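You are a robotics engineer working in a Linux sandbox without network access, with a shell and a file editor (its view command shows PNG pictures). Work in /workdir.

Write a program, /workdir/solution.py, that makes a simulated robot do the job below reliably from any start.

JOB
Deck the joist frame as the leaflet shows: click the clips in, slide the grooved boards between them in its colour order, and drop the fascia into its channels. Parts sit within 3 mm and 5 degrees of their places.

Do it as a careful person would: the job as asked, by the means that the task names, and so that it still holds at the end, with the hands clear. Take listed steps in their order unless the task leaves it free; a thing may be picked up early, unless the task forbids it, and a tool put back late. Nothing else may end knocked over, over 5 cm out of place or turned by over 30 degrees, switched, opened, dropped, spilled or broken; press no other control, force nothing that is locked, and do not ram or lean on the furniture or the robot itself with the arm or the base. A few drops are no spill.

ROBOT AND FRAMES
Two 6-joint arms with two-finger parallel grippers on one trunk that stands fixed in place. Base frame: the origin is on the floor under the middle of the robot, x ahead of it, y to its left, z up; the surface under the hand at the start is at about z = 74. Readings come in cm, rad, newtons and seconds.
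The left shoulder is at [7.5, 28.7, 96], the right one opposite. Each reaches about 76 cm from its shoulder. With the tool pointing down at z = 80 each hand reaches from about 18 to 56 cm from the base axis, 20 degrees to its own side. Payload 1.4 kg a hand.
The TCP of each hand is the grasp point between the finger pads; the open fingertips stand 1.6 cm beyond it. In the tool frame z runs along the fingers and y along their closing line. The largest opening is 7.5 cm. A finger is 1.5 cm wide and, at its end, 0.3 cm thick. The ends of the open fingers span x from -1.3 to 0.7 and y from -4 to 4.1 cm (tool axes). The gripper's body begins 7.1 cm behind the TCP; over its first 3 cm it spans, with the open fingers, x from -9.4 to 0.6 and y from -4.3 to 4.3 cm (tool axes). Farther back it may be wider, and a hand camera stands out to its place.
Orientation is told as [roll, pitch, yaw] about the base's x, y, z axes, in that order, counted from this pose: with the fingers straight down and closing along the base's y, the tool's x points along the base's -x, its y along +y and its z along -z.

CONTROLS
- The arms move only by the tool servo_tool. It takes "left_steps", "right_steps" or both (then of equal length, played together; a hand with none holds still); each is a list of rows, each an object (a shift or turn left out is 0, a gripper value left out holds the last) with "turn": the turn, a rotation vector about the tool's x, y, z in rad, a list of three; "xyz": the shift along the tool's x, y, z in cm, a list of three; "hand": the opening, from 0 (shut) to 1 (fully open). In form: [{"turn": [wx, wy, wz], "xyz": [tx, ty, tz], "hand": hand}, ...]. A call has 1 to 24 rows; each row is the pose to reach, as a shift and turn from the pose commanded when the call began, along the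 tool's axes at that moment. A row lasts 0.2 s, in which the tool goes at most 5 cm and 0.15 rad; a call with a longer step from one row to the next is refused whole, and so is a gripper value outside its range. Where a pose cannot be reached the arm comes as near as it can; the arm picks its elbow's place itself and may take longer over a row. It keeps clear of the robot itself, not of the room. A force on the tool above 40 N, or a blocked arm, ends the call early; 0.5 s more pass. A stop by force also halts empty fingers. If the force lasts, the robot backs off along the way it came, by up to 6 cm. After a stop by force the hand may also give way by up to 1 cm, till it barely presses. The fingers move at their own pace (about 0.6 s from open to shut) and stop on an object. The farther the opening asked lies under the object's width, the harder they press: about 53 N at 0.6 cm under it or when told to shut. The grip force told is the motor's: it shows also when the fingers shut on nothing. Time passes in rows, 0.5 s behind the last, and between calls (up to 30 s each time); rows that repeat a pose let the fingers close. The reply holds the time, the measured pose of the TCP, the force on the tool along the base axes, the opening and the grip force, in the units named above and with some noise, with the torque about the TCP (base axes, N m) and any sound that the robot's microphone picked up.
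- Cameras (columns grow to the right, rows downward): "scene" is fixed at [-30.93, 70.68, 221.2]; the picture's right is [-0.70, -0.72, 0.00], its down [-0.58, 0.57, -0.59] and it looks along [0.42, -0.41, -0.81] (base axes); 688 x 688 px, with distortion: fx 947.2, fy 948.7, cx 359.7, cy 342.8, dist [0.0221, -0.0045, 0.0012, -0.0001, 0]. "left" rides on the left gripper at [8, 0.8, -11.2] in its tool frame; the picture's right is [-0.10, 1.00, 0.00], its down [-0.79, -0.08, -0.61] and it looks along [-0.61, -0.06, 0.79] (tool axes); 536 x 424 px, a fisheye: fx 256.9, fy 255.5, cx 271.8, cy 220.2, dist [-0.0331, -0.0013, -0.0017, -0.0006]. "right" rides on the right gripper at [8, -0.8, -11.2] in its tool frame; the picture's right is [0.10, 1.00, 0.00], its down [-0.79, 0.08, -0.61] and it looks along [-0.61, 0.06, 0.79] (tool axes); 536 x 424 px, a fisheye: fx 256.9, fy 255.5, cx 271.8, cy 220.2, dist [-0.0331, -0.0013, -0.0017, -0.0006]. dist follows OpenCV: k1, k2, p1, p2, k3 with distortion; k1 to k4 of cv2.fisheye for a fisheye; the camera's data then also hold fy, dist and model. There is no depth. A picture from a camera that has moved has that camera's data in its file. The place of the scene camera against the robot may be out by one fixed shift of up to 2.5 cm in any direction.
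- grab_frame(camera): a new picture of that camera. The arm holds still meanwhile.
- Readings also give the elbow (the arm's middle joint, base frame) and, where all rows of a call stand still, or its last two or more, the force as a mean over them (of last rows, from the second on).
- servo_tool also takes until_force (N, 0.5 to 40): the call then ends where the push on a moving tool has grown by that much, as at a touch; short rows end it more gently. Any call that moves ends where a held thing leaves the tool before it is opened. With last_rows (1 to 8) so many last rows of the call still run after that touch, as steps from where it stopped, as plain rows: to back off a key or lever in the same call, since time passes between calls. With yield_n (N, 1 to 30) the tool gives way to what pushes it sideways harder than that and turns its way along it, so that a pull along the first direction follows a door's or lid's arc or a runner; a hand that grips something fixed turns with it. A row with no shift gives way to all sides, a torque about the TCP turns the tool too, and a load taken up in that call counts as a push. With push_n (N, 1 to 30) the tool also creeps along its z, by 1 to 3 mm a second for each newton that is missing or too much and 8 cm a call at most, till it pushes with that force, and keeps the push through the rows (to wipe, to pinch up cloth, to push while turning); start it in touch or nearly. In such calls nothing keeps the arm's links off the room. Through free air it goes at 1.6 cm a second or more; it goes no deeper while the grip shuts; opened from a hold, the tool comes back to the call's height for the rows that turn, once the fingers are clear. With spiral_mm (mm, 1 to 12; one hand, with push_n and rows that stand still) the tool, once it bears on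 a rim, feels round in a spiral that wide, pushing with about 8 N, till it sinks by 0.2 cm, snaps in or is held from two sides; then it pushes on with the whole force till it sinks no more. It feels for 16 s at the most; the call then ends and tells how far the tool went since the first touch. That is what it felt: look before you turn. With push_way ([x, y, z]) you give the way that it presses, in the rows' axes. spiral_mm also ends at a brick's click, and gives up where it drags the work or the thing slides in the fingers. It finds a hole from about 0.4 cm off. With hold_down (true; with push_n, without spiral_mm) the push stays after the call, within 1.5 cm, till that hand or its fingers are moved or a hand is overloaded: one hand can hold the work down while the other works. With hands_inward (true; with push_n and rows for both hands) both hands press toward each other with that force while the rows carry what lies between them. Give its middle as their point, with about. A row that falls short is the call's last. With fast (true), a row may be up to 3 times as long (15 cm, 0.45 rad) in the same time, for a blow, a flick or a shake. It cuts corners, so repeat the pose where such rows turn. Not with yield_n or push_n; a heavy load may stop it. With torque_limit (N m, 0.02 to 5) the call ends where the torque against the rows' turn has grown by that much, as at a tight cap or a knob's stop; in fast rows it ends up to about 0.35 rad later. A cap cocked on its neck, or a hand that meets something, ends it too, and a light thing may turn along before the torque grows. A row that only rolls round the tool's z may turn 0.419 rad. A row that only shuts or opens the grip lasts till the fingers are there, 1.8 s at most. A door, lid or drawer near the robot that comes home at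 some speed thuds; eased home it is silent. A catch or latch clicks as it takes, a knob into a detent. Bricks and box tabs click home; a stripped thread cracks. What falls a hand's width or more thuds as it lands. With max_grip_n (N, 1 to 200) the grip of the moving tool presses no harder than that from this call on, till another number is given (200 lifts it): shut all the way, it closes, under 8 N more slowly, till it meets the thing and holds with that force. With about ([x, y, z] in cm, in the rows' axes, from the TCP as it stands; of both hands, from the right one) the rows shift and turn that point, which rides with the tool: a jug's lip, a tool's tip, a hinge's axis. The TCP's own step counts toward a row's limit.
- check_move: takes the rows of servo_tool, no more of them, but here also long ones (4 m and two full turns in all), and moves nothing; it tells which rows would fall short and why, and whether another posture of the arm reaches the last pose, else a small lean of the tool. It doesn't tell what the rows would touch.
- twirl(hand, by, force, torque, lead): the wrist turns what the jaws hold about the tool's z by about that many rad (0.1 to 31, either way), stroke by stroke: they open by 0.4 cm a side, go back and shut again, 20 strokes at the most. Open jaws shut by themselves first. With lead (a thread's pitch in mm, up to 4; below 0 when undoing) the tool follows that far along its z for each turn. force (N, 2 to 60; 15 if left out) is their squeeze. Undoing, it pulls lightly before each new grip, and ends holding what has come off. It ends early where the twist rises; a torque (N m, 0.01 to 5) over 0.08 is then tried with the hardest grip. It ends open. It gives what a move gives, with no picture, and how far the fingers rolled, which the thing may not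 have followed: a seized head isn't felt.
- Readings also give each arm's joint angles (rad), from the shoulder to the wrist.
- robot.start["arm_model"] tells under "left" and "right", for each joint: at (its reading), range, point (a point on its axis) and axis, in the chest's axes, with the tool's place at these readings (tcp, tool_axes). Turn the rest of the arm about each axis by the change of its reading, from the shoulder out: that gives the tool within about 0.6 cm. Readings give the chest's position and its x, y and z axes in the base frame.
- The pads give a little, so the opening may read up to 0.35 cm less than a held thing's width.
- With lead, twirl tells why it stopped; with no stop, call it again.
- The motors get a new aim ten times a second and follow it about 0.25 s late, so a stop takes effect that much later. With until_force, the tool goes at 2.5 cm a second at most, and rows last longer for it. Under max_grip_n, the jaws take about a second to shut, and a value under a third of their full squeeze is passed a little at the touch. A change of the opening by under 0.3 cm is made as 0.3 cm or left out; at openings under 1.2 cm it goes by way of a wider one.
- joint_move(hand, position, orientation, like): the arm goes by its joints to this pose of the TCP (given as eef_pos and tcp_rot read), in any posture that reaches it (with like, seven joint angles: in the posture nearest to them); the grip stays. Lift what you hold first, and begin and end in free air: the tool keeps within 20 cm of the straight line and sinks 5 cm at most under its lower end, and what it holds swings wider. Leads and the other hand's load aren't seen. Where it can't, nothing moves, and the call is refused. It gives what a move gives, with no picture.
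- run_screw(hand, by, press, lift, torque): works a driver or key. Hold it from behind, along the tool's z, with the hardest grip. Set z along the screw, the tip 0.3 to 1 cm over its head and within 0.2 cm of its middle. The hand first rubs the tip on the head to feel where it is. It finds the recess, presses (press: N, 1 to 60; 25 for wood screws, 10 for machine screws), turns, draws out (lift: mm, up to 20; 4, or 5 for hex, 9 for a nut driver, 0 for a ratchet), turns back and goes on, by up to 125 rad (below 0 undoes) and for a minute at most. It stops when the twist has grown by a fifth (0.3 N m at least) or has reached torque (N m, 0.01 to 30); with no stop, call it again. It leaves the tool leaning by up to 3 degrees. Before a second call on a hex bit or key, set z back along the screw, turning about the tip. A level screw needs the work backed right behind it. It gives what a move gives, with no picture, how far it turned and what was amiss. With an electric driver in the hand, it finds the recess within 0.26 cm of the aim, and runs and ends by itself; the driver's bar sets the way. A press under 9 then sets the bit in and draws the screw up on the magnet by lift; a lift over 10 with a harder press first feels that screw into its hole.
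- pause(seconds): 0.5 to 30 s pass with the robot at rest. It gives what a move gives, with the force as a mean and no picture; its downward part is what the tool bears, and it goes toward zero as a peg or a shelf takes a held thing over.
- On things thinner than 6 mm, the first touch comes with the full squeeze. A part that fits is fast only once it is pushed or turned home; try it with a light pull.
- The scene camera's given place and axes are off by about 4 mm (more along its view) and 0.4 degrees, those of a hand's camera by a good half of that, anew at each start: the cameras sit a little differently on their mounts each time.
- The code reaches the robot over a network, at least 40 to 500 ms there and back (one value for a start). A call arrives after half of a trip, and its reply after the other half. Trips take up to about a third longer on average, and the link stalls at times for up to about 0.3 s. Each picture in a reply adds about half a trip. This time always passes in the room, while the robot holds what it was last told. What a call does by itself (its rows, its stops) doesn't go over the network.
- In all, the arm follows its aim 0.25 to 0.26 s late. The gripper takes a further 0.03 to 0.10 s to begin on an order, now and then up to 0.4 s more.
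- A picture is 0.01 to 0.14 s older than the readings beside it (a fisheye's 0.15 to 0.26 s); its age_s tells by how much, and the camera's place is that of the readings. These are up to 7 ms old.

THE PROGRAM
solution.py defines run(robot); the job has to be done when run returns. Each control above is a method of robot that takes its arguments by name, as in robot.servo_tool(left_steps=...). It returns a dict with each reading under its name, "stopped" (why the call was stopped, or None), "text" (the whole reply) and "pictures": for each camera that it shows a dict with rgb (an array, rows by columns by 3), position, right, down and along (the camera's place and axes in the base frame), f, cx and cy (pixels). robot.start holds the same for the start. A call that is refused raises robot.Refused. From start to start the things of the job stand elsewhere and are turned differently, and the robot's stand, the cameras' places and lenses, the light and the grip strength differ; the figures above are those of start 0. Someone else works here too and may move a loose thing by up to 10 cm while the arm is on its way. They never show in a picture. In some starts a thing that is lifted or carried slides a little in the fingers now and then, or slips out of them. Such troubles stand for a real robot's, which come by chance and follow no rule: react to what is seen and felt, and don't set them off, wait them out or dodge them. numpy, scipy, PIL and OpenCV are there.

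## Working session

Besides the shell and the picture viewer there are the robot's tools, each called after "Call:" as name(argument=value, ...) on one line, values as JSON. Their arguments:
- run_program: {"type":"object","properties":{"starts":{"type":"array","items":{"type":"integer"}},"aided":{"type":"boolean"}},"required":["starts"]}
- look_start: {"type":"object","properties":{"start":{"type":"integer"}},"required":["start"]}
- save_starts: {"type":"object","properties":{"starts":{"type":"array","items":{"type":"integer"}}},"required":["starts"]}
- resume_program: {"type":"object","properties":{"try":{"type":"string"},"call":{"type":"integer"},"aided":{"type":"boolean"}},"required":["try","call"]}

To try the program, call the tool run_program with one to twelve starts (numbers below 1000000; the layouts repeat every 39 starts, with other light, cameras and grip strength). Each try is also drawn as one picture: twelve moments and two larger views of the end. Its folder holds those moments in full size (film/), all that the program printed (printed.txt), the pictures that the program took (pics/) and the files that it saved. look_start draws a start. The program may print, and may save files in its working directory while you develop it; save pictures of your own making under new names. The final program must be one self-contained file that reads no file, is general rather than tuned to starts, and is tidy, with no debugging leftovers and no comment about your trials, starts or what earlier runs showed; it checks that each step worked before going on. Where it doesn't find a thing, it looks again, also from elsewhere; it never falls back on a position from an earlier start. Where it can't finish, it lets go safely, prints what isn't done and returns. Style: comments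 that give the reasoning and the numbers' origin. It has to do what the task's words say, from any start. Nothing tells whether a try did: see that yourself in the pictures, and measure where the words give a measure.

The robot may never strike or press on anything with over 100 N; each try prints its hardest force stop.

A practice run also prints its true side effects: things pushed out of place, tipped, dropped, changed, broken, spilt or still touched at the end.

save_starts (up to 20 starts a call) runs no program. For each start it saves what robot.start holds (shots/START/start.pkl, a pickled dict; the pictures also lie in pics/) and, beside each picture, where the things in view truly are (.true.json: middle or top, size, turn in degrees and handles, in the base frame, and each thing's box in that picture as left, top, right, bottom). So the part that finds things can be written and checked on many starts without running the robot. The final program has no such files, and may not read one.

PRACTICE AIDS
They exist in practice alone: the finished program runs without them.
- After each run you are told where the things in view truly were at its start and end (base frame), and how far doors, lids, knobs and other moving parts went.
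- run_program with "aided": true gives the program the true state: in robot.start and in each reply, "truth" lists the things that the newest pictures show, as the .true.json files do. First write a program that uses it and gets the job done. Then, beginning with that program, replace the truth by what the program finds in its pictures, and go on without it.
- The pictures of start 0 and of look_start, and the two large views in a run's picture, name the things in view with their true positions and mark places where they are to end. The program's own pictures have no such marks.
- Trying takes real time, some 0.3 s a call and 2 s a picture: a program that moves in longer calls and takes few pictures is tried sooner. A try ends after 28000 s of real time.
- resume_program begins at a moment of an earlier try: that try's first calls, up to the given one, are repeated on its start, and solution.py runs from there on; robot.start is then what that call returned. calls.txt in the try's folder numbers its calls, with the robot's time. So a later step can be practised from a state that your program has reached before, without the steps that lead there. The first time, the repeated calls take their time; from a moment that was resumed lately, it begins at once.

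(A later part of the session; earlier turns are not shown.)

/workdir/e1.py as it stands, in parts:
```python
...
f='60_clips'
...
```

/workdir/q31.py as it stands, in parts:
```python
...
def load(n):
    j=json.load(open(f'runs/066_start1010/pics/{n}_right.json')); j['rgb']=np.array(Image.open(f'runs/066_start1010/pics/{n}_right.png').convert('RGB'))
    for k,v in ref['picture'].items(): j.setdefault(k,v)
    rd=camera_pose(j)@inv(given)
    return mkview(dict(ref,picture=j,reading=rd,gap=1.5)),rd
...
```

View /workdir/v/a.png

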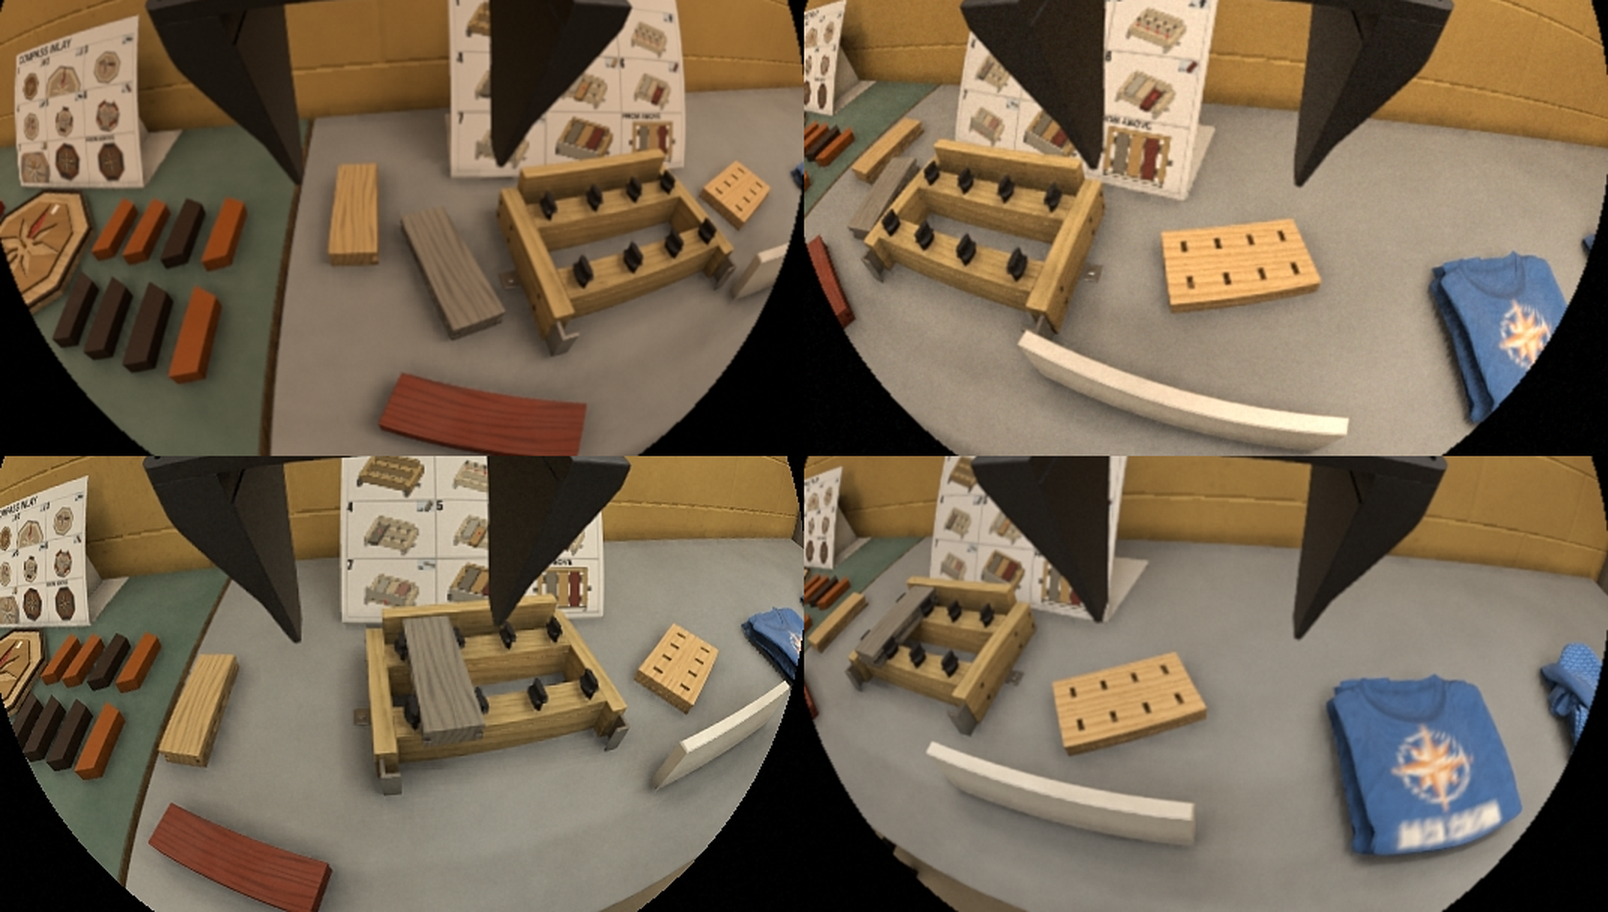

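Call:
run_program(starts=[1024,1025,1026,1027,1028,1029,1030,1031,1032,1033,1034,1035])

```text
start 1024: the program ran to its end; ended at 881 s after 461 calls; force stops 0; side effects: none; picture: runs/071_start1024/film.png
truly, at the start (base frame, cm): grey grooved board middle [63.1, 26.1, 75.2], turned -89.0 degrees; beige grooved board middle [64.3, 37.9, 75.2], turned -87.0 degrees; red grooved board middle [42.8, 31.8, 75.2], turned 172.0 degrees; white fascia board middle [35.0, -22.7, 77.7], turned -86.0 degrees; black deck clip middle [46.3, -18.6, 76.6], turned -71.0 degrees; black deck clip middle [47.6, -22.2, 76.6], turned -71.0 degrees; black deck clip middle [48.8, -25.8, 76.6], turned -71.0 degrees; black deck clip middle [50.1, -29.4, 76.6], turned -71.0 degrees; black deck clip middle [51.1, -17.0, 76.6], turned -71.0 degrees; black deck clip middle [52.3, -20.6, 76.6], turned -71.0 degrees; black deck clip middle [53.5, -24.2, 76.6], turned -71.0 degrees; black deck clip middle [54.8, -27.8, 76.6], turned -71.0 degrees; folded blue t-shirt middle [49.8, -60.2, 77.1], turned -89.0 degrees; folded blue t-shirt middle [50.1, -59.8, 75.0], turned -91.0 degrees; clip holder middle [50.6, -23.2, 75.0], turned -71.0 degrees
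truly, at the end (base frame, cm): grey grooved board middle [58.3, 11.4, 80.2], turned -90.0 degrees; beige grooved board middle [58.3, 5.0, 80.2], turned -90.0 degrees; red grooved board middle [58.3, -1.3, 80.2], turned 90.0 degrees; white fascia board middle [48.8, 5.0, 77.7], turned -90.0 degrees; black deck clip middle [63.2, 14.6, 79.6], turned -90.0 degrees; black deck clip middle [63.2, 8.2, 79.6], turned -90.0 degrees; black deck clip middle [63.2, -4.6, 79.6], turned -90.0 degrees; black deck clip middle [53.2, 14.6, 79.6], turned -90.0 degrees; black deck clip middle [53.2, 8.2, 79.6], turned -90.0 degrees; black deck clip middle [53.2, 1.8, 79.6], turned -90.0 degrees; black deck clip middle [53.2, -4.6, 79.6], turned -90.0 degrees; black deck clip middle [63.2, 1.8, 79.6], turned -91.0 degrees; clip holder middle [49.8, -23.3, 75.0], turned -69.0 degrees; orange border piece middle [52.2, 53.9, 75.1], turned -1.0 degrees; folded blue t-shirt middle [49.8, -60.2, 77.1], turned -89.0 degrees
The deck is done.

start 1025: the program ran to its end; ended at 1142 s after 631 calls; force stops 0; side effects: none; picture: runs/071_start1025/film.png
truly, at the start (base frame, cm): grey grooved board middle [63.3, 19.1, 75.2], turned -89.0 degrees; beige grooved board middle [62.1, 28.2, 75.2], turned -77.0 degrees; red grooved board middle [40.1, 16.9, 75.2], turned 21.0 degrees; white fascia board middle [38.3, -32.1, 77.7], turned -67.0 degrees; black deck clip middle [51.4, -29.6, 76.6], turned -89.0 degrees; black deck clip middle [51.5, -33.4, 76.6], turned -89.0 degrees; black deck clip middle [51.6, -37.2, 76.6], turned -89.0 degrees; black deck clip middle [51.7, -41.0, 76.6], turned -89.0 degrees; black deck clip middle [56.4, -29.5, 76.6],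 turned -89.0 degrees; black deck clip middle [56.5, -33.3, 76.6], turned -89.0 degrees; black deck clip middle [56.6, -37.1, 76.6], turned -89.0 degrees; black deck clip middle [56.7, -40.9, 76.6], turned -89.0 degrees; folded blue t-shirt middle [49.7, -70.2, 77.1], turned -89.0 degrees; folded blue t-shirt middle [50.0, -69.8, 75.0], turned -91.0 degrees
truly, at the end (base frame, cm): grey grooved board middle [58.3, 1.4, 80.2], turned -90.0 degrees; beige grooved board middle [58.3, -5.0, 80.2], turned -90.0 degrees; red grooved board middle [58.3, -11.4, 80.2], turned -90.0 degrees; white fascia board middle [48.7, -5.0, 77.7], turned 90.0 degrees; black deck clip middle [63.2, 4.6, 79.6], turned -89.0 degrees; black deck clip middle [63.2, -1.8, 79.6], turned -91.0 degrees; black deck clip middle [63.2, -14.6, 79.6], turned -91.0 degrees; black deck clip middle [53.2, -14.6, 79.6], turned -90.0 degrees; black deck clip middle [63.2, -8.2, 79.6], turned -91.0 degrees; black deck clip middle [53.2, 4.6, 79.6], turned -90.0 degrees; black deck clip middle [53.2, -1.8, 79.6], turned -91.0 degrees; black deck clip middle [53.2, -8.2, 79.6], turned -90.0 degrees; clip holder middle [53.2, -35.3, 75.0], turned -87.0 degrees; orange border piece middle [52.2, 43.9, 75.1], turned -1.0 degrees; brown border piece middle [52.2, 50.5, 75.1], turned 1.0 degrees
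Setback: the beige board has been moved.
Setback: a clip has come unclicked.
The deck is done.

start 1026: the program ran to its end; ended at 885 s after 489 calls; force stops 0; side effects: none; picture: runs/071_start1026/film.png
truly, at the start (base frame, cm): grey grooved board middle [68.7, 27.1, 75.2], turned -94.0 degrees; beige grooved board middle [59.2, 36.4, 75.2], turned -79.0 degrees; red grooved board middle [34.8, 27.7, 75.2], turned -10.0 degrees; white fascia board middle [40.2, -30.4, 77.7], turned -111.0 degrees; black deck clip middle [50.8, -21.1, 76.6], turned -92.0 degrees; black deck clip middle [50.7, -24.9, 76.6], turned -92.0 degrees; black deck clip middle [50.6, -28.7, 76.6], turned -92.0 degrees; black deck clip middle [50.4, -32.5, 76.6], turned -92.0 degrees; black deck clip middle [55.8, -21.3, 76.6], turned -92.0 degrees; black deck clip middle [55.7, -25.1, 76.6], turned -92.0 degrees; black deck clip middle [55.6, -28.9, 76.6], turned -92.0 degrees; black deck clip middle [55.4, -32.7, 76.6], turned -92.0 degrees; clip holder middle [53.1, -26.9, 75.0], turned -92.0 degrees; folded blue t-shirt middle [44.8, -60.2, 77.1], turned -89.0 degrees; folded blue t-shirt middle [45.1, -59.8, 75.0], turned -91.0 degrees
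truly, at the end (base frame, cm): grey grooved board middle [53.2, 11.4, 80.2], turned -90.0 degrees; beige grooved board middle [53.3, 5.0, 80.2], turned -90.0 degrees; red grooved board middle [53.3, -1.4, 80.2], turned -90.0 degrees; white fascia board middle [43.8, 5.0, 77.7], turned -90.0 degrees; black deck clip middle [48.2, -4.6, 79.6], turned -90.0 degrees; black deck clip middle [48.2, 1.8, 79.6], turned -90.0 degrees; black deck clip middle [48.2, 8.2, 79.6], turned -90.0 degrees; black deck clip middle [58.2, 14.6, 79.6], turned -90.0 degrees; black deck clip middle [58.2, 8.2, 79.6], turned -90.0 degrees; black deck clip middle [58.2, 1.8, 79.6], turned -90.0 degrees; black deck clip middle [58.2, -4.6, 79.6], turned -90.0 degrees; black deck clip middle [48.2, 14.6, 79.6], turned -90.0 degrees; clip holder middle [52.5, -26.9, 75.0], turned -92.0 degrees; orange border piece middle [47.2, 53.9, 75.1], turned -1.0 degrees; folded blue t-shirt middle [44.8, -60.2, 77.1], turned -89.0 degrees; folded blue t-shirt middle [45.1, -59.8, 75.0], turned -91.0 degrees
The deck is done.

start 1027: the program ran to its end; ended at 674 s after 388 calls; force stops 0; side effects: none; picture: runs/071_start1027/film.png
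truly, at the start (base frame, cm): grey grooved board middle [50.6, 25.6, 75.2], turned -83.0 degrees; beige grooved board middle [59.9, 35.3, 75.2], turned 99.0 degrees; red grooved board middle [29.4, 20.9, 75.2], turned 29.0 degrees; white fascia board middle [28.3, -20.7, 77.7], turned -98.0 degrees; black deck clip middle [45.2, -15.1, 76.6], turned -127.0 degrees; black deck clip middle [42.9, -18.1, 76.6], turned -127.0 degrees; black deck clip middle [40.6, -21.2, 76.6], turned -127.0 degrees; black deck clip middle [38.4, -24.2, 76.6], turned -127.0 degrees; black deck clip middle [49.2, -18.1, 76.6], turned -127.0 degrees; black deck clip middle [46.9, -21.1, 76.6], turned -127.0 degrees; black deck clip middle [44.7, -24.2, 76.6], turned -127.0 degrees; black deck clip middle [42.4, -27.2, 76.6], turned -127.0 degrees; clip holder middle [43.8, -21.2, 75.0], turned -127.0 degrees; folded blue t-shirt middle [39.7, -60.2, 77.1], turned -89.0 degrees; folded blue t-shirt middle [40.0, -59.8, 75.0], turned -91.0 degrees
truly, at the end (base frame, cm): grey grooved board middle [48.3, 11.4, 80.2], turned -90.0 degrees; beige grooved board middle [48.3, 5.0, 80.2], turned 90.0 degrees; red grooved board middle [48.3, -1.5, 80.2], turned 90.0 degrees; white fascia board middle [38.8, 5.1, 77.7], turned -90.0 degrees; black deck clip middle [53.2, 14.6, 79.6], turned -89.0 degrees; black deck clip middle [53.2, 1.8, 79.6], turned -90.0 degrees; black deck clip middle [53.2, -4.6, 79.6], turned -90.0 degrees; black deck clip middle [43.2, 8.2, 79.6], turned -90.0 degrees; black deck clip middle [53.2, 8.2, 79.6], turned -90.0 degrees; black deck clip middle [43.2, 14.6, 79.6], turned -90.0 degrees; black deck clip middle [43.2, 1.8, 79.6], turned -90.0 degrees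; black deck clip middle [43.2, -4.6, 79.6], turned -90.0 degrees; clip holder middle [43.4, -21.3, 75.0], turned -126.0 degrees; orange border piece middle [42.2, 53.9, 75.1], turned -1.0 degrees; folded blue t-shirt middle [39.7, -60.2, 77.1], turned -89.0 degrees; folded blue t-shirt middle [40.0, -59.8, 75.0], turned -91.0 degrees
The deck is done.

start 1028: the program ran to its end; ended at 728 s after 386 calls; force stops 0; side effects: none; picture: runs/071_start1028/film.png
truly, at the start (base frame, cm): grey grooved board middle [45.2, 26.1, 75.2], turned -90.0 degrees; beige grooved board middle [57.8, 35.4, 75.2], turned -102.0 degrees; red grooved board middle [27.1, 19.8, 75.2], turned 11.0 degrees; white fascia board middle [20.4, -14.8, 77.7], turned -87.0 degrees; black deck clip middle [40.1, -14.4, 76.6], turned -104.0 degrees; black deck clip middle [39.2, -18.1, 76.6], turned -104.0 degrees; black deck clip middle [38.3, -21.8, 76.6], turned -104.0 degrees; black deck clip middle [37.4, -25.5, 76.6], turned -104.0 degrees; black deck clip middle [44.9, -15.6, 76.6], turned -104.0 degrees; black deck clip middle [44.0, -19.3, 76.6], turned -104.0 degrees; black deck clip middle [43.2, -23.0, 76.6], turned -104.0 degrees; black deck clip middle [42.3, -26.7, 76.6], turned -104.0 degrees; folded blue t-shirt middle [34.8, -60.2, 77.1], turned -89.0 degrees; folded blue t-shirt middle [35.1, -59.8, 75.0], turned -91.0 degrees; clip holder middle [41.2, -20.5, 75.0], turned -104.0 degrees
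truly, at the end (base frame, cm): grey grooved board middle [43.3, 11.5, 80.2], turned -90.0 degrees; beige grooved board middle [43.2, 5.0, 80.2], turned -90.0 degrees; red grooved board middle [43.3, -1.4, 80.2], turned 90.0 degrees; white fascia board middle [33.7, 5.0, 77.7], turned -90.0 degrees; black deck clip middle [48.2, 14.6, 79.6], turned -89.0 degrees; black deck clip middle [48.2, 8.2, 79.6], turned -90.0 degrees; black deck clip middle [48.2, 1.8, 79.6], turned -90.0 degrees; black deck clip middle [48.2, -4.6, 79.6], turned -90.0 degrees; black deck clip middle [38.2, 14.6, 79.6], turned -90.0 degrees; black deck clip middle [38.2, 8.2, 79.6], turned -90.0 degrees; black deck clip middle [38.2, 1.8, 79.6], turned -90.0 degrees; black deck clip middle [38.2, -4.6, 79.6], turned -90.0 degrees; clip holder middle [40.4, -20.6, 75.0], turned -105.0 degrees; orange border piece middle [37.2, 53.9, 75.1], turned -1.0 degrees; folded blue t-shirt middle [34.8, -60.2, 77.1], turned -89.0 degrees; folded blue t-shirt middle [35.1, -59.8, 75.0], turned -91.0 degrees
The deck is done.

start 1029: the program ran to its end; ended at 952 s after 462 calls; force stops 0; side effects: none; picture: runs/071_start1029/film.png
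truly, at the start (base frame, cm): grey grooved board middle [52.3, 16.8, 75.2], turned -98.0 degrees; beige grooved board middle [52.1, 29.4, 75.2], turned -89.0 degrees; red grooved board middle [25.5, 16.5, 75.2], turned -30.0 degrees; white fascia board middle [20.8, -22.6, 77.7], turned -100.0 degrees; black deck clip middle [33.5, -28.6, 76.6], turned -63.0 degrees; black deck clip middle [35.3, -31.9, 76.6], turned -63.0 degrees; black deck clip middle [37.0, -35.3, 76.6], turned -63.0 degrees; black deck clip middle [38.7, -38.7, 76.6], turned -63.0 degrees; black deck clip middle [38.0, -26.3, 76.6], turned -63.0 degrees; black deck clip middle [39.7, -29.7, 76.6], turned -63.0 degrees; black deck clip middle [41.5, -33.1, 76.6], turned -63.0 degrees; black deck clip middle [43.2, -36.4, 76.6], turned -63.0 degrees; clip holder middle [38.4, -32.5, 75.0], turned -63.0 degrees; deck leaflet middle [66.4, -14.4, 87.3], turned -98.0 degrees
truly, at the end (base frame, cm): grey grooved board middle [43.3, 1.4, 80.2], turned -90.0 degrees; beige grooved board middle [43.3, -5.0, 80.2], turned -90.0 degrees; red grooved board middle [43.3, -11.3, 80.2], turned -90.0 degrees; white fascia board middle [33.7, -5.0, 77.7], turned -90.0 degrees; black deck clip middle [48.2, 4.6, 79.6], turned -91.0 degrees; black deck clip middle [48.2, -1.8, 79.6], turned -91.0 degrees; black deck clip middle [48.2, -8.2, 79.6], turned -90.0 degrees; black deck clip middle [48.2, -14.6, 79.6], turned -92.0 degrees; black deck clip middle [38.2, 4.6, 79.6], turned -91.0 degrees; black deck clip middle [38.2, -1.8, 79.6], turned -91.0 degrees; black deck clip middle [38.2, -8.2, 79.6], turned -90.0 degrees; black deck clip middle [38.2, -14.6, 79.6], turned -90.0 degrees; clip holder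 middle [38.0, -32.6, 75.0], turned -62.0 degrees; orange border piece middle [37.2, 43.9, 75.1], turned -1.0 degrees; brown border piece middle [37.2, 50.5, 75.1], turned 1.0 degrees; orange border piece middle [53.2, 43.9, 75.1], turned -1.0 degrees
Setback: the clip binds in its seat.
Setback: the grey board is not where it was.
Setback: the fingers do not get astride the red board.
The deck is done.

start 1030: the program ran to its end; ended at 719 s after 392 calls; force stops 0; side effects: none; picture: runs/071_start1030/film.png
truly, at the start (base frame, cm): grey grooved board middle [65.9, 17.6, 75.2], turned -80.0 degrees; beige grooved board middle [57.1, 28.8, 75.2], turned -91.0 degrees; red grooved board middle [36.0, 13.6, 75.2], turned 161.0 degrees; white fascia board middle [32.4, -34.8, 77.7], turned -88.0 degrees; black deck clip middle [41.5, -30.0, 76.6], turned -56.0 degrees; black deck clip middle [43.7, -33.2, 76.6], turned -56.0 degrees; black deck clip middle [45.8, -36.3, 76.6], turned -56.0 degrees; black deck clip middle [47.9, -39.5, 76.6], turned -56.0 degrees; black deck clip middle [45.7, -27.2, 76.6], turned -56.0 degrees; black deck clip middle [47.8, -30.4, 76.6], turned -56.0 degrees; black deck clip middle [49.9, -33.5, 76.6], turned -56.0 degrees; black deck clip middle [52.1, -36.7, 76.6], turned -56.0 degrees; folded blue t-shirt middle [44.7, -70.2, 77.1], turned -89.0 degrees; folded blue t-shirt middle [45.0, -69.8, 75.0], turned -91.0 degrees; clip holder middle [46.8, -33.3, 75.0], turned -56.0 degrees
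truly, at the end (base frame, cm): grey grooved board middle [53.2, 1.4, 80.2], turned -90.0 degrees; beige grooved board middle [53.3, -5.1, 80.2], turned -90.0 degrees; red grooved board middle [53.2, -11.4, 80.2], turned 90.0 degrees; white fascia board middle [43.8, -4.9, 77.7], turned 90.0 degrees; black deck clip middle [58.2, -1.8, 79.6], turned -90.0 degrees; black deck clip middle [58.2, -14.6, 79.6], turned -90.0 degrees; black deck clip middle [48.2, 4.6, 79.6], turned -90.0 degrees; black deck clip middle [48.2, -1.8, 79.6], turned -90.0 degrees; black deck clip middle [48.2, -8.2, 79.6], turned -90.0 degrees; black deck clip middle [58.2, 4.6, 79.6], turned -91.0 degrees; black deck clip middle [48.2, -14.6, 79.6], turned -91.0 degrees; clip holder middle [46.1, -33.2, 75.0], turned -55.0 degrees; orange border piece middle [47.2, 43.9, 75.1], turned -1.0 degrees; brown border piece middle [47.2, 50.5, 75.1], turned 1.0 degrees; brown border piece middle [47.2, 57.1, 75.1], turned 1.0 degrees
Setback: what the right hand held has slipped out.
The deck is done.

start 1031: the program ran to its end; ended at 948 s after 415 calls; force stops 0; side effects: none; picture: runs/071_start1031/film.png
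truly, at the start (base frame, cm): grey grooved board middle [62.7, 22.9, 75.2], turned -88.0 degrees; beige grooved board middle [62.8, 33.9, 75.2], turned -85.0 degrees; red grooved board middle [42.9, 29.1, 75.2], turned 22.0 degrees; white fascia board middle [28.6, -23.3, 77.7], turned -95.0 degrees; black deck clip middle [47.4, -20.0, 76.6], turned -97.0 degrees; black deck clip middle [47.0, -23.7, 76.6], turned -97.0 degrees; black deck clip middle [46.5, -27.5, 76.6], turned -97.0 degrees; black deck clip middle [46.1, -31.3, 76.6], turned -97.0 degrees; black deck clip middle [52.4, -20.6, 76.6], turned -97.0 degrees; black deck clip middle [51.9, -24.3, 76.6], turned -97.0 degrees; black deck clip middle [51.5, -28.1, 76.6], turned -97.0 degrees; black deck clip middle [51.0, -31.9, 76.6], turned -97.0 degrees; folded blue t-shirt middle [44.7, -65.2, 77.1], turned -89.0 degrees; folded blue t-shirt middle [45.0, -64.8, 75.0], turned -91.0 degrees
truly, at the end (base frame, cm): grey grooved board middle [53.2, 6.4, 80.2], turned -90.0 degrees; beige grooved board middle [53.3, 0.0, 80.2], turned -90.0 degrees; red grooved board middle [53.3, -6.4, 80.2], turned 90.0 degrees; white fascia board middle [43.8, 0.0, 77.7], turned -90.0 degrees; black deck clip middle [58.2, 9.6, 79.6], turned -90.0 degrees; black deck clip middle [58.2, -3.2, 79.6], turned -90.0 degrees; black deck clip middle [58.2, -9.6, 79.6], turned -91.0 degrees; black deck clip middle [48.2, 9.6, 79.6], turned -90.0 degrees; black deck clip middle [58.2, 3.2, 79.6], turned -91.0 degrees; black deck clip middle [48.2, 3.2, 79.6], turned -90.0 degrees; black deck clip middle [48.2, -3.2, 79.6], turned -90.0 degrees; black deck clip middle [48.2, -9.6, 79.6], turned -90.0 degrees; clip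 holder middle [48.6, -25.9, 75.0], turned -96.0 degrees; orange border piece middle [47.2, 48.9, 75.1], turned -1.0 degrees; brown border piece middle [47.2, 55.5, 75.1], turned 1.0 degrees
Setback: the grey board is not where it was.
The deck is done.

start 1032: the program ran to its end; ended at 689 s after 374 calls; force stops 0; side effects: none; picture: runs/071_start1032/film.png
truly, at the start (base frame, cm): grey grooved board middle [55.5, 20.1, 75.2], turned -81.0 degrees; beige grooved board middle [64.0, 32.7, 75.2], turned 82.0 degrees; red grooved board middle [34.6, 24.2, 75.2], turned -25.0 degrees; white fascia board middle [29.5, -27.7, 77.7], turned -91.0 degrees; black deck clip middle [47.8, -20.1, 76.6], turned -81.0 degrees; black deck clip middle [48.4, -23.9, 76.6], turned -81.0 degrees; black deck clip middle [49.1, -27.6, 76.6], turned -81.0 degrees; black deck clip middle [49.7, -31.4, 76.6], turned -81.0 degrees; black deck clip middle [52.8, -19.3, 76.6], turned -81.0 degrees; black deck clip middle [53.4, -23.1, 76.6], turned -81.0 degrees; black deck clip middle [54.0, -26.8, 76.6], turned -81.0 degrees; black deck clip middle [54.6, -30.6, 76.6], turned -81.0 degrees; clip holder middle [51.2, -25.4, 75.0], turned -81.0 degrees
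truly, at the end (base frame, cm): grey grooved board middle [53.2, 6.4, 80.2], turned -90.0 degrees; beige grooved board middle [53.3, 0.0, 80.2], turned 90.0 degrees; red grooved board middle [53.3, -6.4, 80.2], turned -90.0 degrees; white fascia board middle [43.7, 0.0, 77.7], turned 90.0 degrees; black deck clip middle [58.2, 9.6, 79.6], turned -90.0 degrees; black deck clip middle [58.2, -3.2, 79.6], turned -91.0 degrees; black deck clip middle [58.2, -9.6, 79.6], turned -90.0 degrees; black deck clip middle [58.2, 3.2, 79.6], turned -91.0 degrees; black deck clip middle [48.2, 9.6, 79.6], turned -90.0 degrees; black deck clip middle [48.2, 3.2, 79.6], turned -90.0 degrees; black deck clip middle [48.2, -3.2, 79.6], turned -90.0 degrees; black deck clip middle [48.2, -9.6, 79.6], turned -90.0 degrees; clip holder middle [50.2, -25.4, 75.0], turned -80.0 degrees; orange border piece middle [47.2, 48.9, 75.1], turned -1.0 degrees; brown border piece middle [47.2, 55.5, 75.1], turned 1.0 degrees
The deck is done.

start 1033: the program ran to its end; ended at 942 s after 472 calls; force stops 0; side effects: none; picture: runs/071_start1033/film.png
truly, at the start (base frame, cm): grey grooved board middle [56.6, 25.5, 75.2], turned -94.0 degrees; beige grooved board middle [56.0, 36.5, 75.2], turned -108.0 degrees; red grooved board middle [38.2, 28.0, 75.2], turned 22.0 degrees; white fascia board middle [43.2, -25.7, 77.7], turned -98.0 degrees; black deck clip middle [51.1, -16.5, 76.6], turned -69.0 degrees; black deck clip middle [52.4, -20.0, 76.6], turned -69.0 degrees; black deck clip middle [53.8, -23.5, 76.6], turned -69.0 degrees; black deck clip middle [55.2, -27.1, 76.6], turned -69.0 degrees; black deck clip middle [55.7, -14.6, 76.6], turned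 -69.0 degrees; black deck clip middle [57.1, -18.2, 76.6], turned -69.0 degrees; black deck clip middle [58.5, -21.7, 76.6], turned -69.0 degrees; black deck clip middle [59.9, -25.3, 76.6], turned -69.0 degrees; clip holder middle [55.5, -20.9, 75.0], turned -69.0 degrees
truly, at the end (base frame, cm): grey grooved board middle [53.3, 11.4, 80.2], turned -90.0 degrees; beige grooved board middle [53.3, 5.0, 80.2], turned -90.0 degrees; red grooved board middle [53.2, -1.4, 80.2], turned 90.0 degrees; white fascia board middle [43.8, 4.9, 77.7], turned -90.0 degrees; black deck clip middle [48.2, -4.6, 79.6], turned -90.0 degrees; black deck clip middle [48.2, 1.8, 79.6], turned -90.0 degrees; black deck clip middle [58.2, 14.6, 79.6], turned -89.0 degrees; black deck clip middle [58.2, 8.2, 79.6], turned -89.0 degrees; black deck clip middle [58.2, -4.6, 79.6], turned -89.0 degrees; black deck clip middle [48.2, 14.6, 79.6], turned -90.0 degrees; black deck clip middle [48.2, 8.2, 79.6], turned -90.0 degrees; black deck clip middle [58.2, 1.8, 79.6], turned -91.0 degrees; clip holder middle [54.4, -21.0, 75.0], turned -70.0 degrees; orange border piece middle [47.2, 53.9, 75.1], turned -1.0 degrees; folded blue t-shirt middle [44.7, -60.2, 77.1], turned -89.0 degrees
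The deck is done.

start 1034: the program ran to its end; ended at 1168 s after 627 calls; force stops 0; side effects: none; picture: runs/071_start1034/film.png
truly, at the start (base frame, cm): grey grooved board middle [45.9, 26.6, 75.2], turned -93.0 degrees; beige grooved board middle [45.3, 35.7, 75.2], turned -91.0 degrees; red grooved board middle [25.7, 22.2, 75.2], turned 13.0 degrees; white fascia board middle [24.2, -18.5, 77.7], turned -92.0 degrees; black deck clip middle [34.1, -15.7, 76.6], turned -99.0 degrees; black deck clip middle [33.5, -19.5, 76.6], turned -99.0 degrees; black deck clip middle [32.9, -23.2, 76.6], turned -99.0 degrees; black deck clip middle [32.3, -27.0, 76.6], turned -99.0 degrees; black deck clip middle [39.0, -16.5, 76.6], turned -99.0 degrees; black deck clip middle [38.4, -20.2, 76.6], turned -99.0 degrees; black deck clip middle [37.9, -24.0, 76.6], turned -99.0 degrees; black deck clip middle [37.3, -27.7, 76.6], turned -99.0 degrees; clip holder middle [35.7, -21.7, 75.0], turned -99.0 degrees; deck leaflet middle [69.5, 9.2, 87.3], turned -85.0 degrees
truly, at the end (base frame, cm): grey grooved board middle [45.9, 26.6, 75.2], turned -93.0 degrees; beige grooved board middle [45.3, 35.7, 75.2], turned -91.0 degrees; red grooved board middle [25.7, 22.2, 75.2], turned 13.0 degrees; white fascia board middle [24.2, -18.5, 77.7], turned -92.0 degrees; black deck clip middle [48.2, 14.6, 79.6], turned -90.0 degrees; black deck clip middle [38.2, 8.2, 79.6], turned -90.0 degrees; black deck clip middle [38.2, 1.8, 79.6], turned -90.0 degrees; black deck clip middle [30.5, -31.2, 74.8], turned -11.0 degrees; black deck clip middle [48.2, 8.2, 79.6], turned -90.0 degrees; black deck clip middle [48.2, 1.8, 79.6], turned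 -90.0 degrees; black deck clip middle [48.2, -4.6, 79.6], turned -90.0 degrees; black deck clip middle [38.2, 14.6, 79.6], turned -90.0 degrees; clip holder middle [35.3, -21.5, 75.0], turned -99.0 degrees; orange border piece middle [37.2, 53.9, 75.1], turned -1.0 degrees; folded blue t-shirt middle [34.7, -60.2, 77.1], turned -89.0 degrees; folded blue t-shirt middle [35.0, -59.8, 75.0], turned -91.0 degrees
Setback: what the right hand held has slipped out.
Setback: the clip does not find its slot.
Setback: the clip does not find its slot.
Setback: the clip does not find its slot.
Setback: the clip does not find its slot.
Setback: the clip does not find its slot.
Setback: the clip does not find its slot.
Not done: clip 8, the grey board, the beige board, the red board, the fascia.

start 1035: the program ran to its end; ended at 709 s after 359 calls; force stops 0; side effects: none; picture: runs/071_start1035/film.png
truly, at the start (base frame, cm): grey grooved board middle [56.7, 18.4, 75.2], turned -86.0 degrees; beige grooved board middle [61.2, 28.4, 75.2], turned -83.0 degrees; red grooved board middle [31.5, 12.5, 75.2], turned 18.0 degrees; white fascia board middle [34.9, -20.6, 77.7], turned -62.0 degrees; black deck clip middle [52.5, -29.8, 76.6], turned -116.0 degrees; black deck clip middle [50.8, -33.2, 76.6], turned -116.0 degrees; black deck clip middle [49.1, -36.6, 76.6], turned -116.0 degrees; black deck clip middle [47.4, -40.0, 76.6], turned -116.0 degrees; black deck clip middle [57.0, -32.0, 76.6], turned -116.0 degrees; black deck clip middle [55.3, -35.4, 76.6], turned -116.0 degrees; black deck clip middle [53.6, -38.8, 76.6], turned -116.0 degrees; black deck clip middle [51.9, -42.2, 76.6], turned -116.0 degrees; folded blue t-shirt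 middle [39.8, -70.2, 77.1], turned -89.0 degrees; folded blue t-shirt middle [40.1, -69.8, 75.0], turned -91.0 degrees; clip holder middle [52.2, -36.0, 75.0], turned -116.0 degrees
truly, at the end (base frame, cm): grey grooved board middle [48.3, 1.4, 80.2], turned -90.0 degrees; beige grooved board middle [48.3, -5.0, 80.2], turned -90.0 degrees; red grooved board middle [48.3, -11.4, 80.2], turned -90.0 degrees; white fascia board middle [38.8, -5.0, 77.7], turned 90.0 degrees; black deck clip middle [53.2, -1.8, 79.6], turned -90.0 degrees; black deck clip middle [53.2, -8.2, 79.6], turned -90.0 degrees; black deck clip middle [53.2, 4.6, 79.6], turned -91.0 degrees; black deck clip middle [53.2, -14.6, 79.6], turned -90.0 degrees; black deck clip middle [43.2, 4.6, 79.6], turned -90.0 degrees; black deck clip middle [43.2, -1.8, 79.6], turned -90.0 degrees; black deck clip middle [43.2, -8.2, 79.6], turned -90.0 degrees; black deck clip middle [43.2, -14.6, 79.6], turned -90.0 degrees; orange border piece middle [42.2, 43.9, 75.1], turned -1.0 degrees; clip holder middle [51.4, -35.7, 75.0], turned -117.0 degrees; brown border piece middle [42.2, 50.5, 75.1], turned 1.0 degrees; orange border piece middle [58.2, 43.9, 75.1], turned -1.0 degrees
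The deck is done.
```

```bash
cd /workdir && python - <<'EOF'
from PIL import Image,ImageDraw
import glob,json
fs=sorted(glob.glob('runs/071_start1034/pics/*_right.png'))
rows=[(int(f.split('/')[-1][:3]),json.load(open(f[:-3]+'json'))['position']) for f in fs]
print(' '.join(f"{n}:{p[0]:.0f},{p[1]:.0f},{p[2]:.0f}" for n,p in rows if 90<n<330))
EOF
```

```text
92:35,9,90 94:35,9,90 99:35,8,90 101:35,9,90 104:35,9,90 106:35,9,90 111:35,9,89 113:35,8,90 116:35,8,90 118:35,9,90 125:25,-18,90 130:25,-18,87 136:35,2,92 138:35,2,90 140:35,2,90 142:35,2,90 150:24,-22,90 152:25,-22,87 158:35,-4,92 160:35,-4,89 162:35,-4,90 165:35,-4,90 167:35,-4,89 174:24,-26,90 177:24,-26,87 183:24,13,92 185:25,15,90 192:20,-18,92 196:21,-18,88 203:25,8,93 205:26,8,91 207:25,9,91 210:25,8,90 212:25,8,91 219:21,-21,92 221:21,-22,89 230:19,-27,109 234:26,-27,98 236:26,-19,98 238:20,-21,92 240:21,-21,88 242:21,-22,88 249:27,1,95 251:26,2,92 253:26,2,91 257:26,2,91 260:26,2,91 262:26,2,91 268:21,-25,93 273:21,-25,90 279:27,-5,95 281:27,-5,93 283:27,-5,92 285:26,-5,92 288:26,-4,92 292:25,-4,91 294:25,-4,91 296:26,-5,91 298:26,-4,91 303:26,-4,91 307:26,-4,91 311:26,-5,91 313:26,-4,91 315:26,-4,91 317:26,-4,91 322:26,-4,91 324:26,-4,91 326:25,-4,90 328:25,-4,90
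```

```bash
cd /workdir && cmp solution.py safe_070.py && echo same && wc -l solution.py src/*.py && ls runs/071_start1034/pics | wc -l && cat q9.py && cat runs/071_start1034/printed.txt | tail -30
```

```text
same
  2645 solution.py
     5 src/00_head.py
   102 src/10_geom.py
   344 src/20_vision.py
   190 src/30_parts.py
   302 src/40_hand.py
   306 src/50_room.py
   229 src/60_clips.py
   314 src/62_strays.py
    82 src/65_watch.py
   264 src/70_porter.py
   288 src/75_boards.py
   114 src/78_fallen.py
   139 src/80_fascia.py
    42 src/85_job.py
    37 src/89_dev.py
  5403 total
446
from dv import *
import sys
L=getlog(sys.argv[1]); ims=[]
for i in map(int,sys.argv[2:]):
    l=L[i]; v=mkview(l); ims.append(overlay(v,[],(20,0,516,424),1.5,mask=False,label=i))
sheet(ims,min(3,len(ims)) if len(ims)!=4 else 2,'v/a.png')
Setback: what the right hand held has slipped out.
Setback: the clip does not find its slot.
Setback: the clip does not find its slot.
Setback: the clip does not find its slot.
Setback: the clip does not find its slot.
Setback: the clip does not find its slot.
Setback: the clip does not find its slot.
Not done: clip 8, the grey board, the beige board, the red board, the fascia.
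```

```bash
cd /workdir && cat src/60_clips.py
```

```text
# ---------------------------------------------------------------------------
# Clips
# ---------------------------------------------------------------------------

# The fingertips pinch the fin just above the wings, which end 1.34 cm up, and a little before its middle.
CLIP_GRIP, CLIP_GAP = (-0.35, 0, 1.5), 1.7
CLIP_LEANS = range(10, 55, 5)
SLOTS = [(x, y) for x in (JOIST_X, -JOIST_X) for y in SLOT_YS]  # the leaflet's order: far joist first
# The tenon has about a millimetre of play, as much as the arm's aim strays and as it swerves forward on its way down.
# After a miss, aim off by that; at last by twice that, for a clip that does not sit in the fingers as it was taken.
AIMS_OFF = np.array([(-0.08, 0), (0, 0), (0.12, 0), (-0.12, 0), (0, 0.1), (0, -0.1), (0.27, 0), (-0.27, 0)])


def clip_grasp(place, lean, above=0.0):
    return place @ shift(z=above) @ tool_at(CLIP_GRIP, lean) @ inv(FINGERTIP)


def between_pads(T):
    """A held thing's pose in tool axes as the pads leave it: centred, and turned about the closing line only."""
    return shift(T[0, 3], 0, T[2, 3]) @ spin(pitch=np.degrees(np.arctan2(T[0, 2], T[2, 2])))


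def facing_away(T):
    """Of a symmetric thing's two headings, the one that points away from the robot."""
    return T @ spin(yaw=180) if T[0, 0] < 0 else T


class Clipper:
    """Takes clips from the holder by their fins and clicks them into the joists."""

    def __init__(self, room):
        self.room = room
        self.hand = self.held = self.taken = self.origin = self.target = None
        self.gleaner, self.patience = Gleaner(room), 0
        self.failures = []  # (hand, slot) for each clip that did not click, and (hand, seat) for each that would not come out

    def slot_pose(self, slot):
        return self.room.frame @ shift(*slot)

    def seat_pose(self, seat):
        return facing_away(self.room.holder.T @ shift(*seat))

    def grips(self, spot):
        """The (hand, lean) pairs that can stand over this slot or seat and at it, with what each costs."""
        room, costs = self.room, {}
        place, on = (self.slot_pose(spot), 'frame') if spot in SLOTS else (self.seat_pose(spot), room.holder)
        for hand, lean in itertools.product(room.hands, CLIP_LEANS):
            low = clip_grasp(place, lean)
            if room.clearance(hand, low, CLIP_GAP, [on]) > 1.2 and hand.reaches(low) and hand.reaches(shift(z=3.5) @ low) and \
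                    (on == 'frame' or room.in_sight(hand, shift(z=1.5) @ low, on, on.T) > 0.75):
                # Much lean flattens the camera's view, a stretched arm is soft, and far across it crowds the other.
                costs[hand, lean] = abs(lean - 28) / 10 + hand.strain(low) + 0.1 * max(0, hand.mirror * place[1, 3] - 5)
                if on == 'frame':  # the robot judges the command, which a press takes far back towards its body
                    pressed = hand.as_true(hand.bent(hand.as_read(low), (inv(low) @ place)[:3, 3], [24])[0])
                    costs[hand, lean] += max(0, 1.5 - hand.off_body(pressed, 0))
                else:  # an arm that reaches far swerves as it rises, and drags the holder
                    costs[hand, lean] += 0.5 * max(0, norm(low[:3, 3] - hand.arm.pivots[1]) - 58)
                costs[hand, lean] += 4 * self.failures.count((hand, spot))
        return costs

    def route(self, slot):
        """The next hop (source, hand, lean, target) of a clip on its way to this slot.

        Where no hand reaches both ends, the clip is first stood loose in a free slot, there to be taken anew.
        """
        room = self.room
        free = {s: self.grips(s) for s in SLOTS if s not in room.clicked}
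        if not room.parked:
            room.find(room.holder)
        sources = {s: self.grips(s) for s in room.parked or room.holder.seats}

        def hops(first, second):
            return [(first[grip] + second[grip], grip) for grip in first if grip in second]

        options = []
        for source, grips in sources.items():
            options += [(cost, source, *grip, slot) for cost, grip in hops(grips, free[slot])]
            for relay in free:
                onward = [cost for cost, _ in hops(free[relay], free[slot])]
                if relay != slot and relay not in room.parked and onward:
                    extra = min(onward) + (5 if relay[0] == slot[0] else 9)
                    options += [(cost + extra, source, *grip, relay) for cost, grip in hops(grips, free[relay])]
        if not options:
            raise Setback('no hand can bring a clip to its slot')
        return min(options, key=lambda option: option[0])[1:]

    def take(self, spot, hand, lean):
        """Pull a clip out of the holder or a slot, and note its pose in tool axes."""
        room, parked = self.room, spot in SLOTS

        def place():
            return self.slot_pose(spot) @ shift(z=0.1) if parked else self.seat_pose(spot)

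        def sight():
            return room.need_frame(hand, hand.look()) if parked else room.sight(hand, room.holder)

        room.travel(hand, hand.drawn_in(clip_grasp(place(), lean, 4 if parked else 5)), CLIP_GAP)
        sight()
        # Line up 0.8 cm over the fin's top, then come down astride it.
        for _ in range(2):
            hand.settle(clip_grasp(place(), lean, 1.8), 0.15, above=0.3)
            sight()
            if norm((clip_grasp(place(), lean) - hand.pose)[:2, 3]) < 0.25:
                break
        hand.settle(clip_grasp(place(), lean), 0.25, 3, 0.2)
        print('  grasp off', show(inv(place()) @ hand.pose @ FINGERTIP))  #DBG
        hand.grip(0)
        self.hand, stock = hand, room.parked if parked else room.holder.seats
        stock.remove(spot)
        if not 0.35 < hand.gap < 0.9:
            self.let_go(hand)
            raise Setback('the fingers missed the fin')
        self.held, self.origin = between_pads(inv(hand.pose) @ place()), hand.pose
        print('  held', show(self.held), 'tip', show(inv(self.held) @ FINGERTIP))  #DBG
        hand.load, hand.cargo = hand.gap, np.zeros((0, 3))
        low = hand.aim
        hand.slide(3 * UP, pace=0.9, rest=0)
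        if (hand.pose - self.origin)[2, 3] < CLIP_TENON:  # pulled further, it would take the holder along
            hand.follow([low], pace=0.9)
            self.let_go(hand)
            stock.append(spot)
            self.failures.append((hand, spot))
            raise Setback('the clip binds in its seat')

    def let_go(self, hand):
        hand.grip(CLIP_GAP)
        hand.slide(3 * UP - hand.pose[:3, 2], pace=1.5)

    def sight_held(self, place):
        """Picture of frame and held clip: corrects the hand and the clip's pose in it, and gives that from this place."""
        hand = self.hand
        view = hand.look()
        guesses = [inv(hand.mount) @ self.held @ shift(z=-slid) for slid in (0, 0.4, 0.8)]  # it may have slid down in the fingers
        fits = [refine(view, silhouette(view, T, CLIP_PARTS), T, (0.12, 0.03, 0.12, 0.5, 2, 0.5), (5, 3, 2, 2)) for T in guesses]
        fit = max(fits, key=lambda fit: fit.share + 0.1 * (fit is fits[0]))
        print(f'   clip {fit.share:.2f}/{fit.count} moved {show(inv(guesses[0]) @ fit.T)}')  #DBG
        if fit is not fits[0]: print('! clip slid', [round(f.share, 2) for f in fits])  #DBG
        if fit.share > 0.6:
            # A picture hardly tells how far off the clip is, and each fit would creep on from the last. But the
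            # pinched spot slides downwards if at all, so most of its creep is taken back along the line of sight.
            spot = apply(hand.mount @ fit.T, np.array(CLIP_GRIP))
            ray, crept = spot - hand.mount[:3, 3], apply(inv(self.taken), spot)[0] - CLIP_GRIP[0]
            self.held = pose(-0.7 * crept * ray / (ray @ self.taken[:3, 0])) @ hand.mount @ fit.T
        view.cover(apply(inv(hand.mount) @ self.held, corners(CLIP_BOX)), 2)
        self.room.need_frame(hand, view)
        return self.offset(place)

    def offset(self, place):
        print('  clip at', show(inv(place) @ self.hand.pose @ self.held))  #DBG
        return (inv(place) @ self.hand.pose @ self.held)[:3, 3]

    def strain(self, slot):
        """What it costs the arm to hold its clip over this slot."""
        return self.hand.strain(self.slot_pose(slot) @ shift(z=3) @ inv(self.held), 0.5)

    def set(self, slot, click):
        """Stand the held clip in a slot, and push it home if it is to stay there."""
        room, hand = self.room, self.hand
        room.travel(hand, hand.drawn_in(self.slot_pose(slot) @ shift(z=4.5) @ inv(self.held)), height=CLEAR + 4)
        self.sight_held(self.slot_pose(slot))
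        if self.strain(slot) == np.inf:  # only this picture tells how the wrist stands over there
            return
        hover = shift(z=CLIP_TENON + 0.45) @ inv(self.held)
        aim, swerve = hand.aimed_off(self.slot_pose(slot) @ hover, self.held, 0), 0
        for aim_off in AIMS_OFF:
            place = self.slot_pose(slot) @ shift(*(aim_off - 0.7 * swerve))
            for _ in range(4):
                hand.come_down(aim)
                off = self.sight_held(place)
                aim = hand.aimed_off(place @ shift(z=CLIP_TENON + 0.45) @ inv(self.held), self.held, 0.02)
                if norm(off[:2] / (0.12, 0.09)) < 1 and off[2] < CLIP_TENON + 0.9:
                    break
            # Unclicked, the clip stands 0.2 cm high. On the rim, this command makes a push of about 5 N.
            hand.slide(-(off[2] + 0.1) * UP, pace=0.5)
            landed = self.offset(place)
            if landed[2] < 0.7:
                break
            swerve = (landed - off)[:2]  # it will do much the same next time
            print('! rim')  #DBG
            hand.slide(2.5 * UP, pace=1, rest=0)
        else:
            raise Setback('the clip does not find its slot')
        hand.sounds.clear()
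        for force in (22, 30):  # it takes 15 to 18 N
            if click and 'snap' not in hand.sounds:
                hand.press(self.held[:3, 3], force)
        self.let_go(hand)
        (room.clicked if 'snap' in hand.sounds else room.parked).append(slot)

    def fetch(self, slot):
        """Get a clip into a hand. A lost one comes first, lest it be in the way; after two setbacks it waits for the last slot."""
        room, gleaner = self.room, self.gleaner
        stock = room.parked + room.holder.seats
        if len(stock + room.clicked) < len(SLOTS) and gleaner.spot is None:
            gleaner.spot, self.patience = np.r_[self.hand.pose[:2, 3], TABLE + 1], 2
        if gleaner.spot is not None and (self.patience > 0 or not stock):
            self.patience, self.hand, grips = self.patience - 1, None, {}
            for free in (s for s in SLOTS if s not in room.clicked + room.parked):
                for grip, cost in self.grips(free).items():
                    grips[grip] = min(grips.get(grip, np.inf), cost + 5 * (free != slot))
            self.hand, self.held, self.origin = gleaner.recover(grips)
            self.target, gleaner.spot = slot, None
        else:
            source, hand, lean, self.target = self.route(slot)
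            print('HOP', source, hand.side, lean, self.target)  #DBG
            self.take(source, hand, lean)
        self.taken = self.held

    def fit(self, slot):
        for _ in range(5):
            if not (self.hand and self.hand.load):
                self.fetch(slot)
            if self.target in self.room.parked or self.strain(self.target) == np.inf:
                self.target = min((s for s in SLOTS if s not in self.room.clicked + self.room.parked), key=self.strain)
            self.set(self.target, self.target == slot)
            if slot in self.room.clicked:
                self.failures = []
                return
            if self.target == slot:
                self.failures.append((self.hand, slot))
        raise Setback('the clip does not click')

    def put_back(self):
        if self.hand and self.hand.load:
            self.room.travel(self.hand, shift(z=4) @ self.origin, height=CLEAR + 4)
            self.hand.settle(shift(z=1) @ self.origin)
            self.let_go(self.hand)
```

```bash
cd /workdir && ls runs/071_start1034/pics | grep -E "^(26[0-9]|27[0-9]|28[0-9]|29[0-9])" | grep png | tr '\n' ' '; python3 - <<'E'
from PIL import Image, ImageDraw
import glob
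idx=[249,268,273,279,283,292]
ims=[]
for i in idx:
    f=glob.glob(f'runs/071_start1034/pics/{i:03d}_right.png')
    if not f: print('no',i); continue
    im=Image.open(f[0]).convert('RGB').rotate(180).crop((110,40,430,330)).resize((576,522),Image.LANCZOS)
    ImageDraw.Draw(im).text((5,5),str(i),fill=(255,255,0))
    ims.append(im)
W=Image.new('RGB',(576*3,522*2))
for k,im in enumerate(ims): W.paste(im,((k%3)*576,(k//3)*522))
W.save('v/a.png')
E
```

```text
260_right.png 262_right.png 268_right.png 273_right.png 279_right.png 281_right.png 283_right.png 285_right.png 288_right.png 292_right.png 294_right.png 296_right.png 298_right.png 
```

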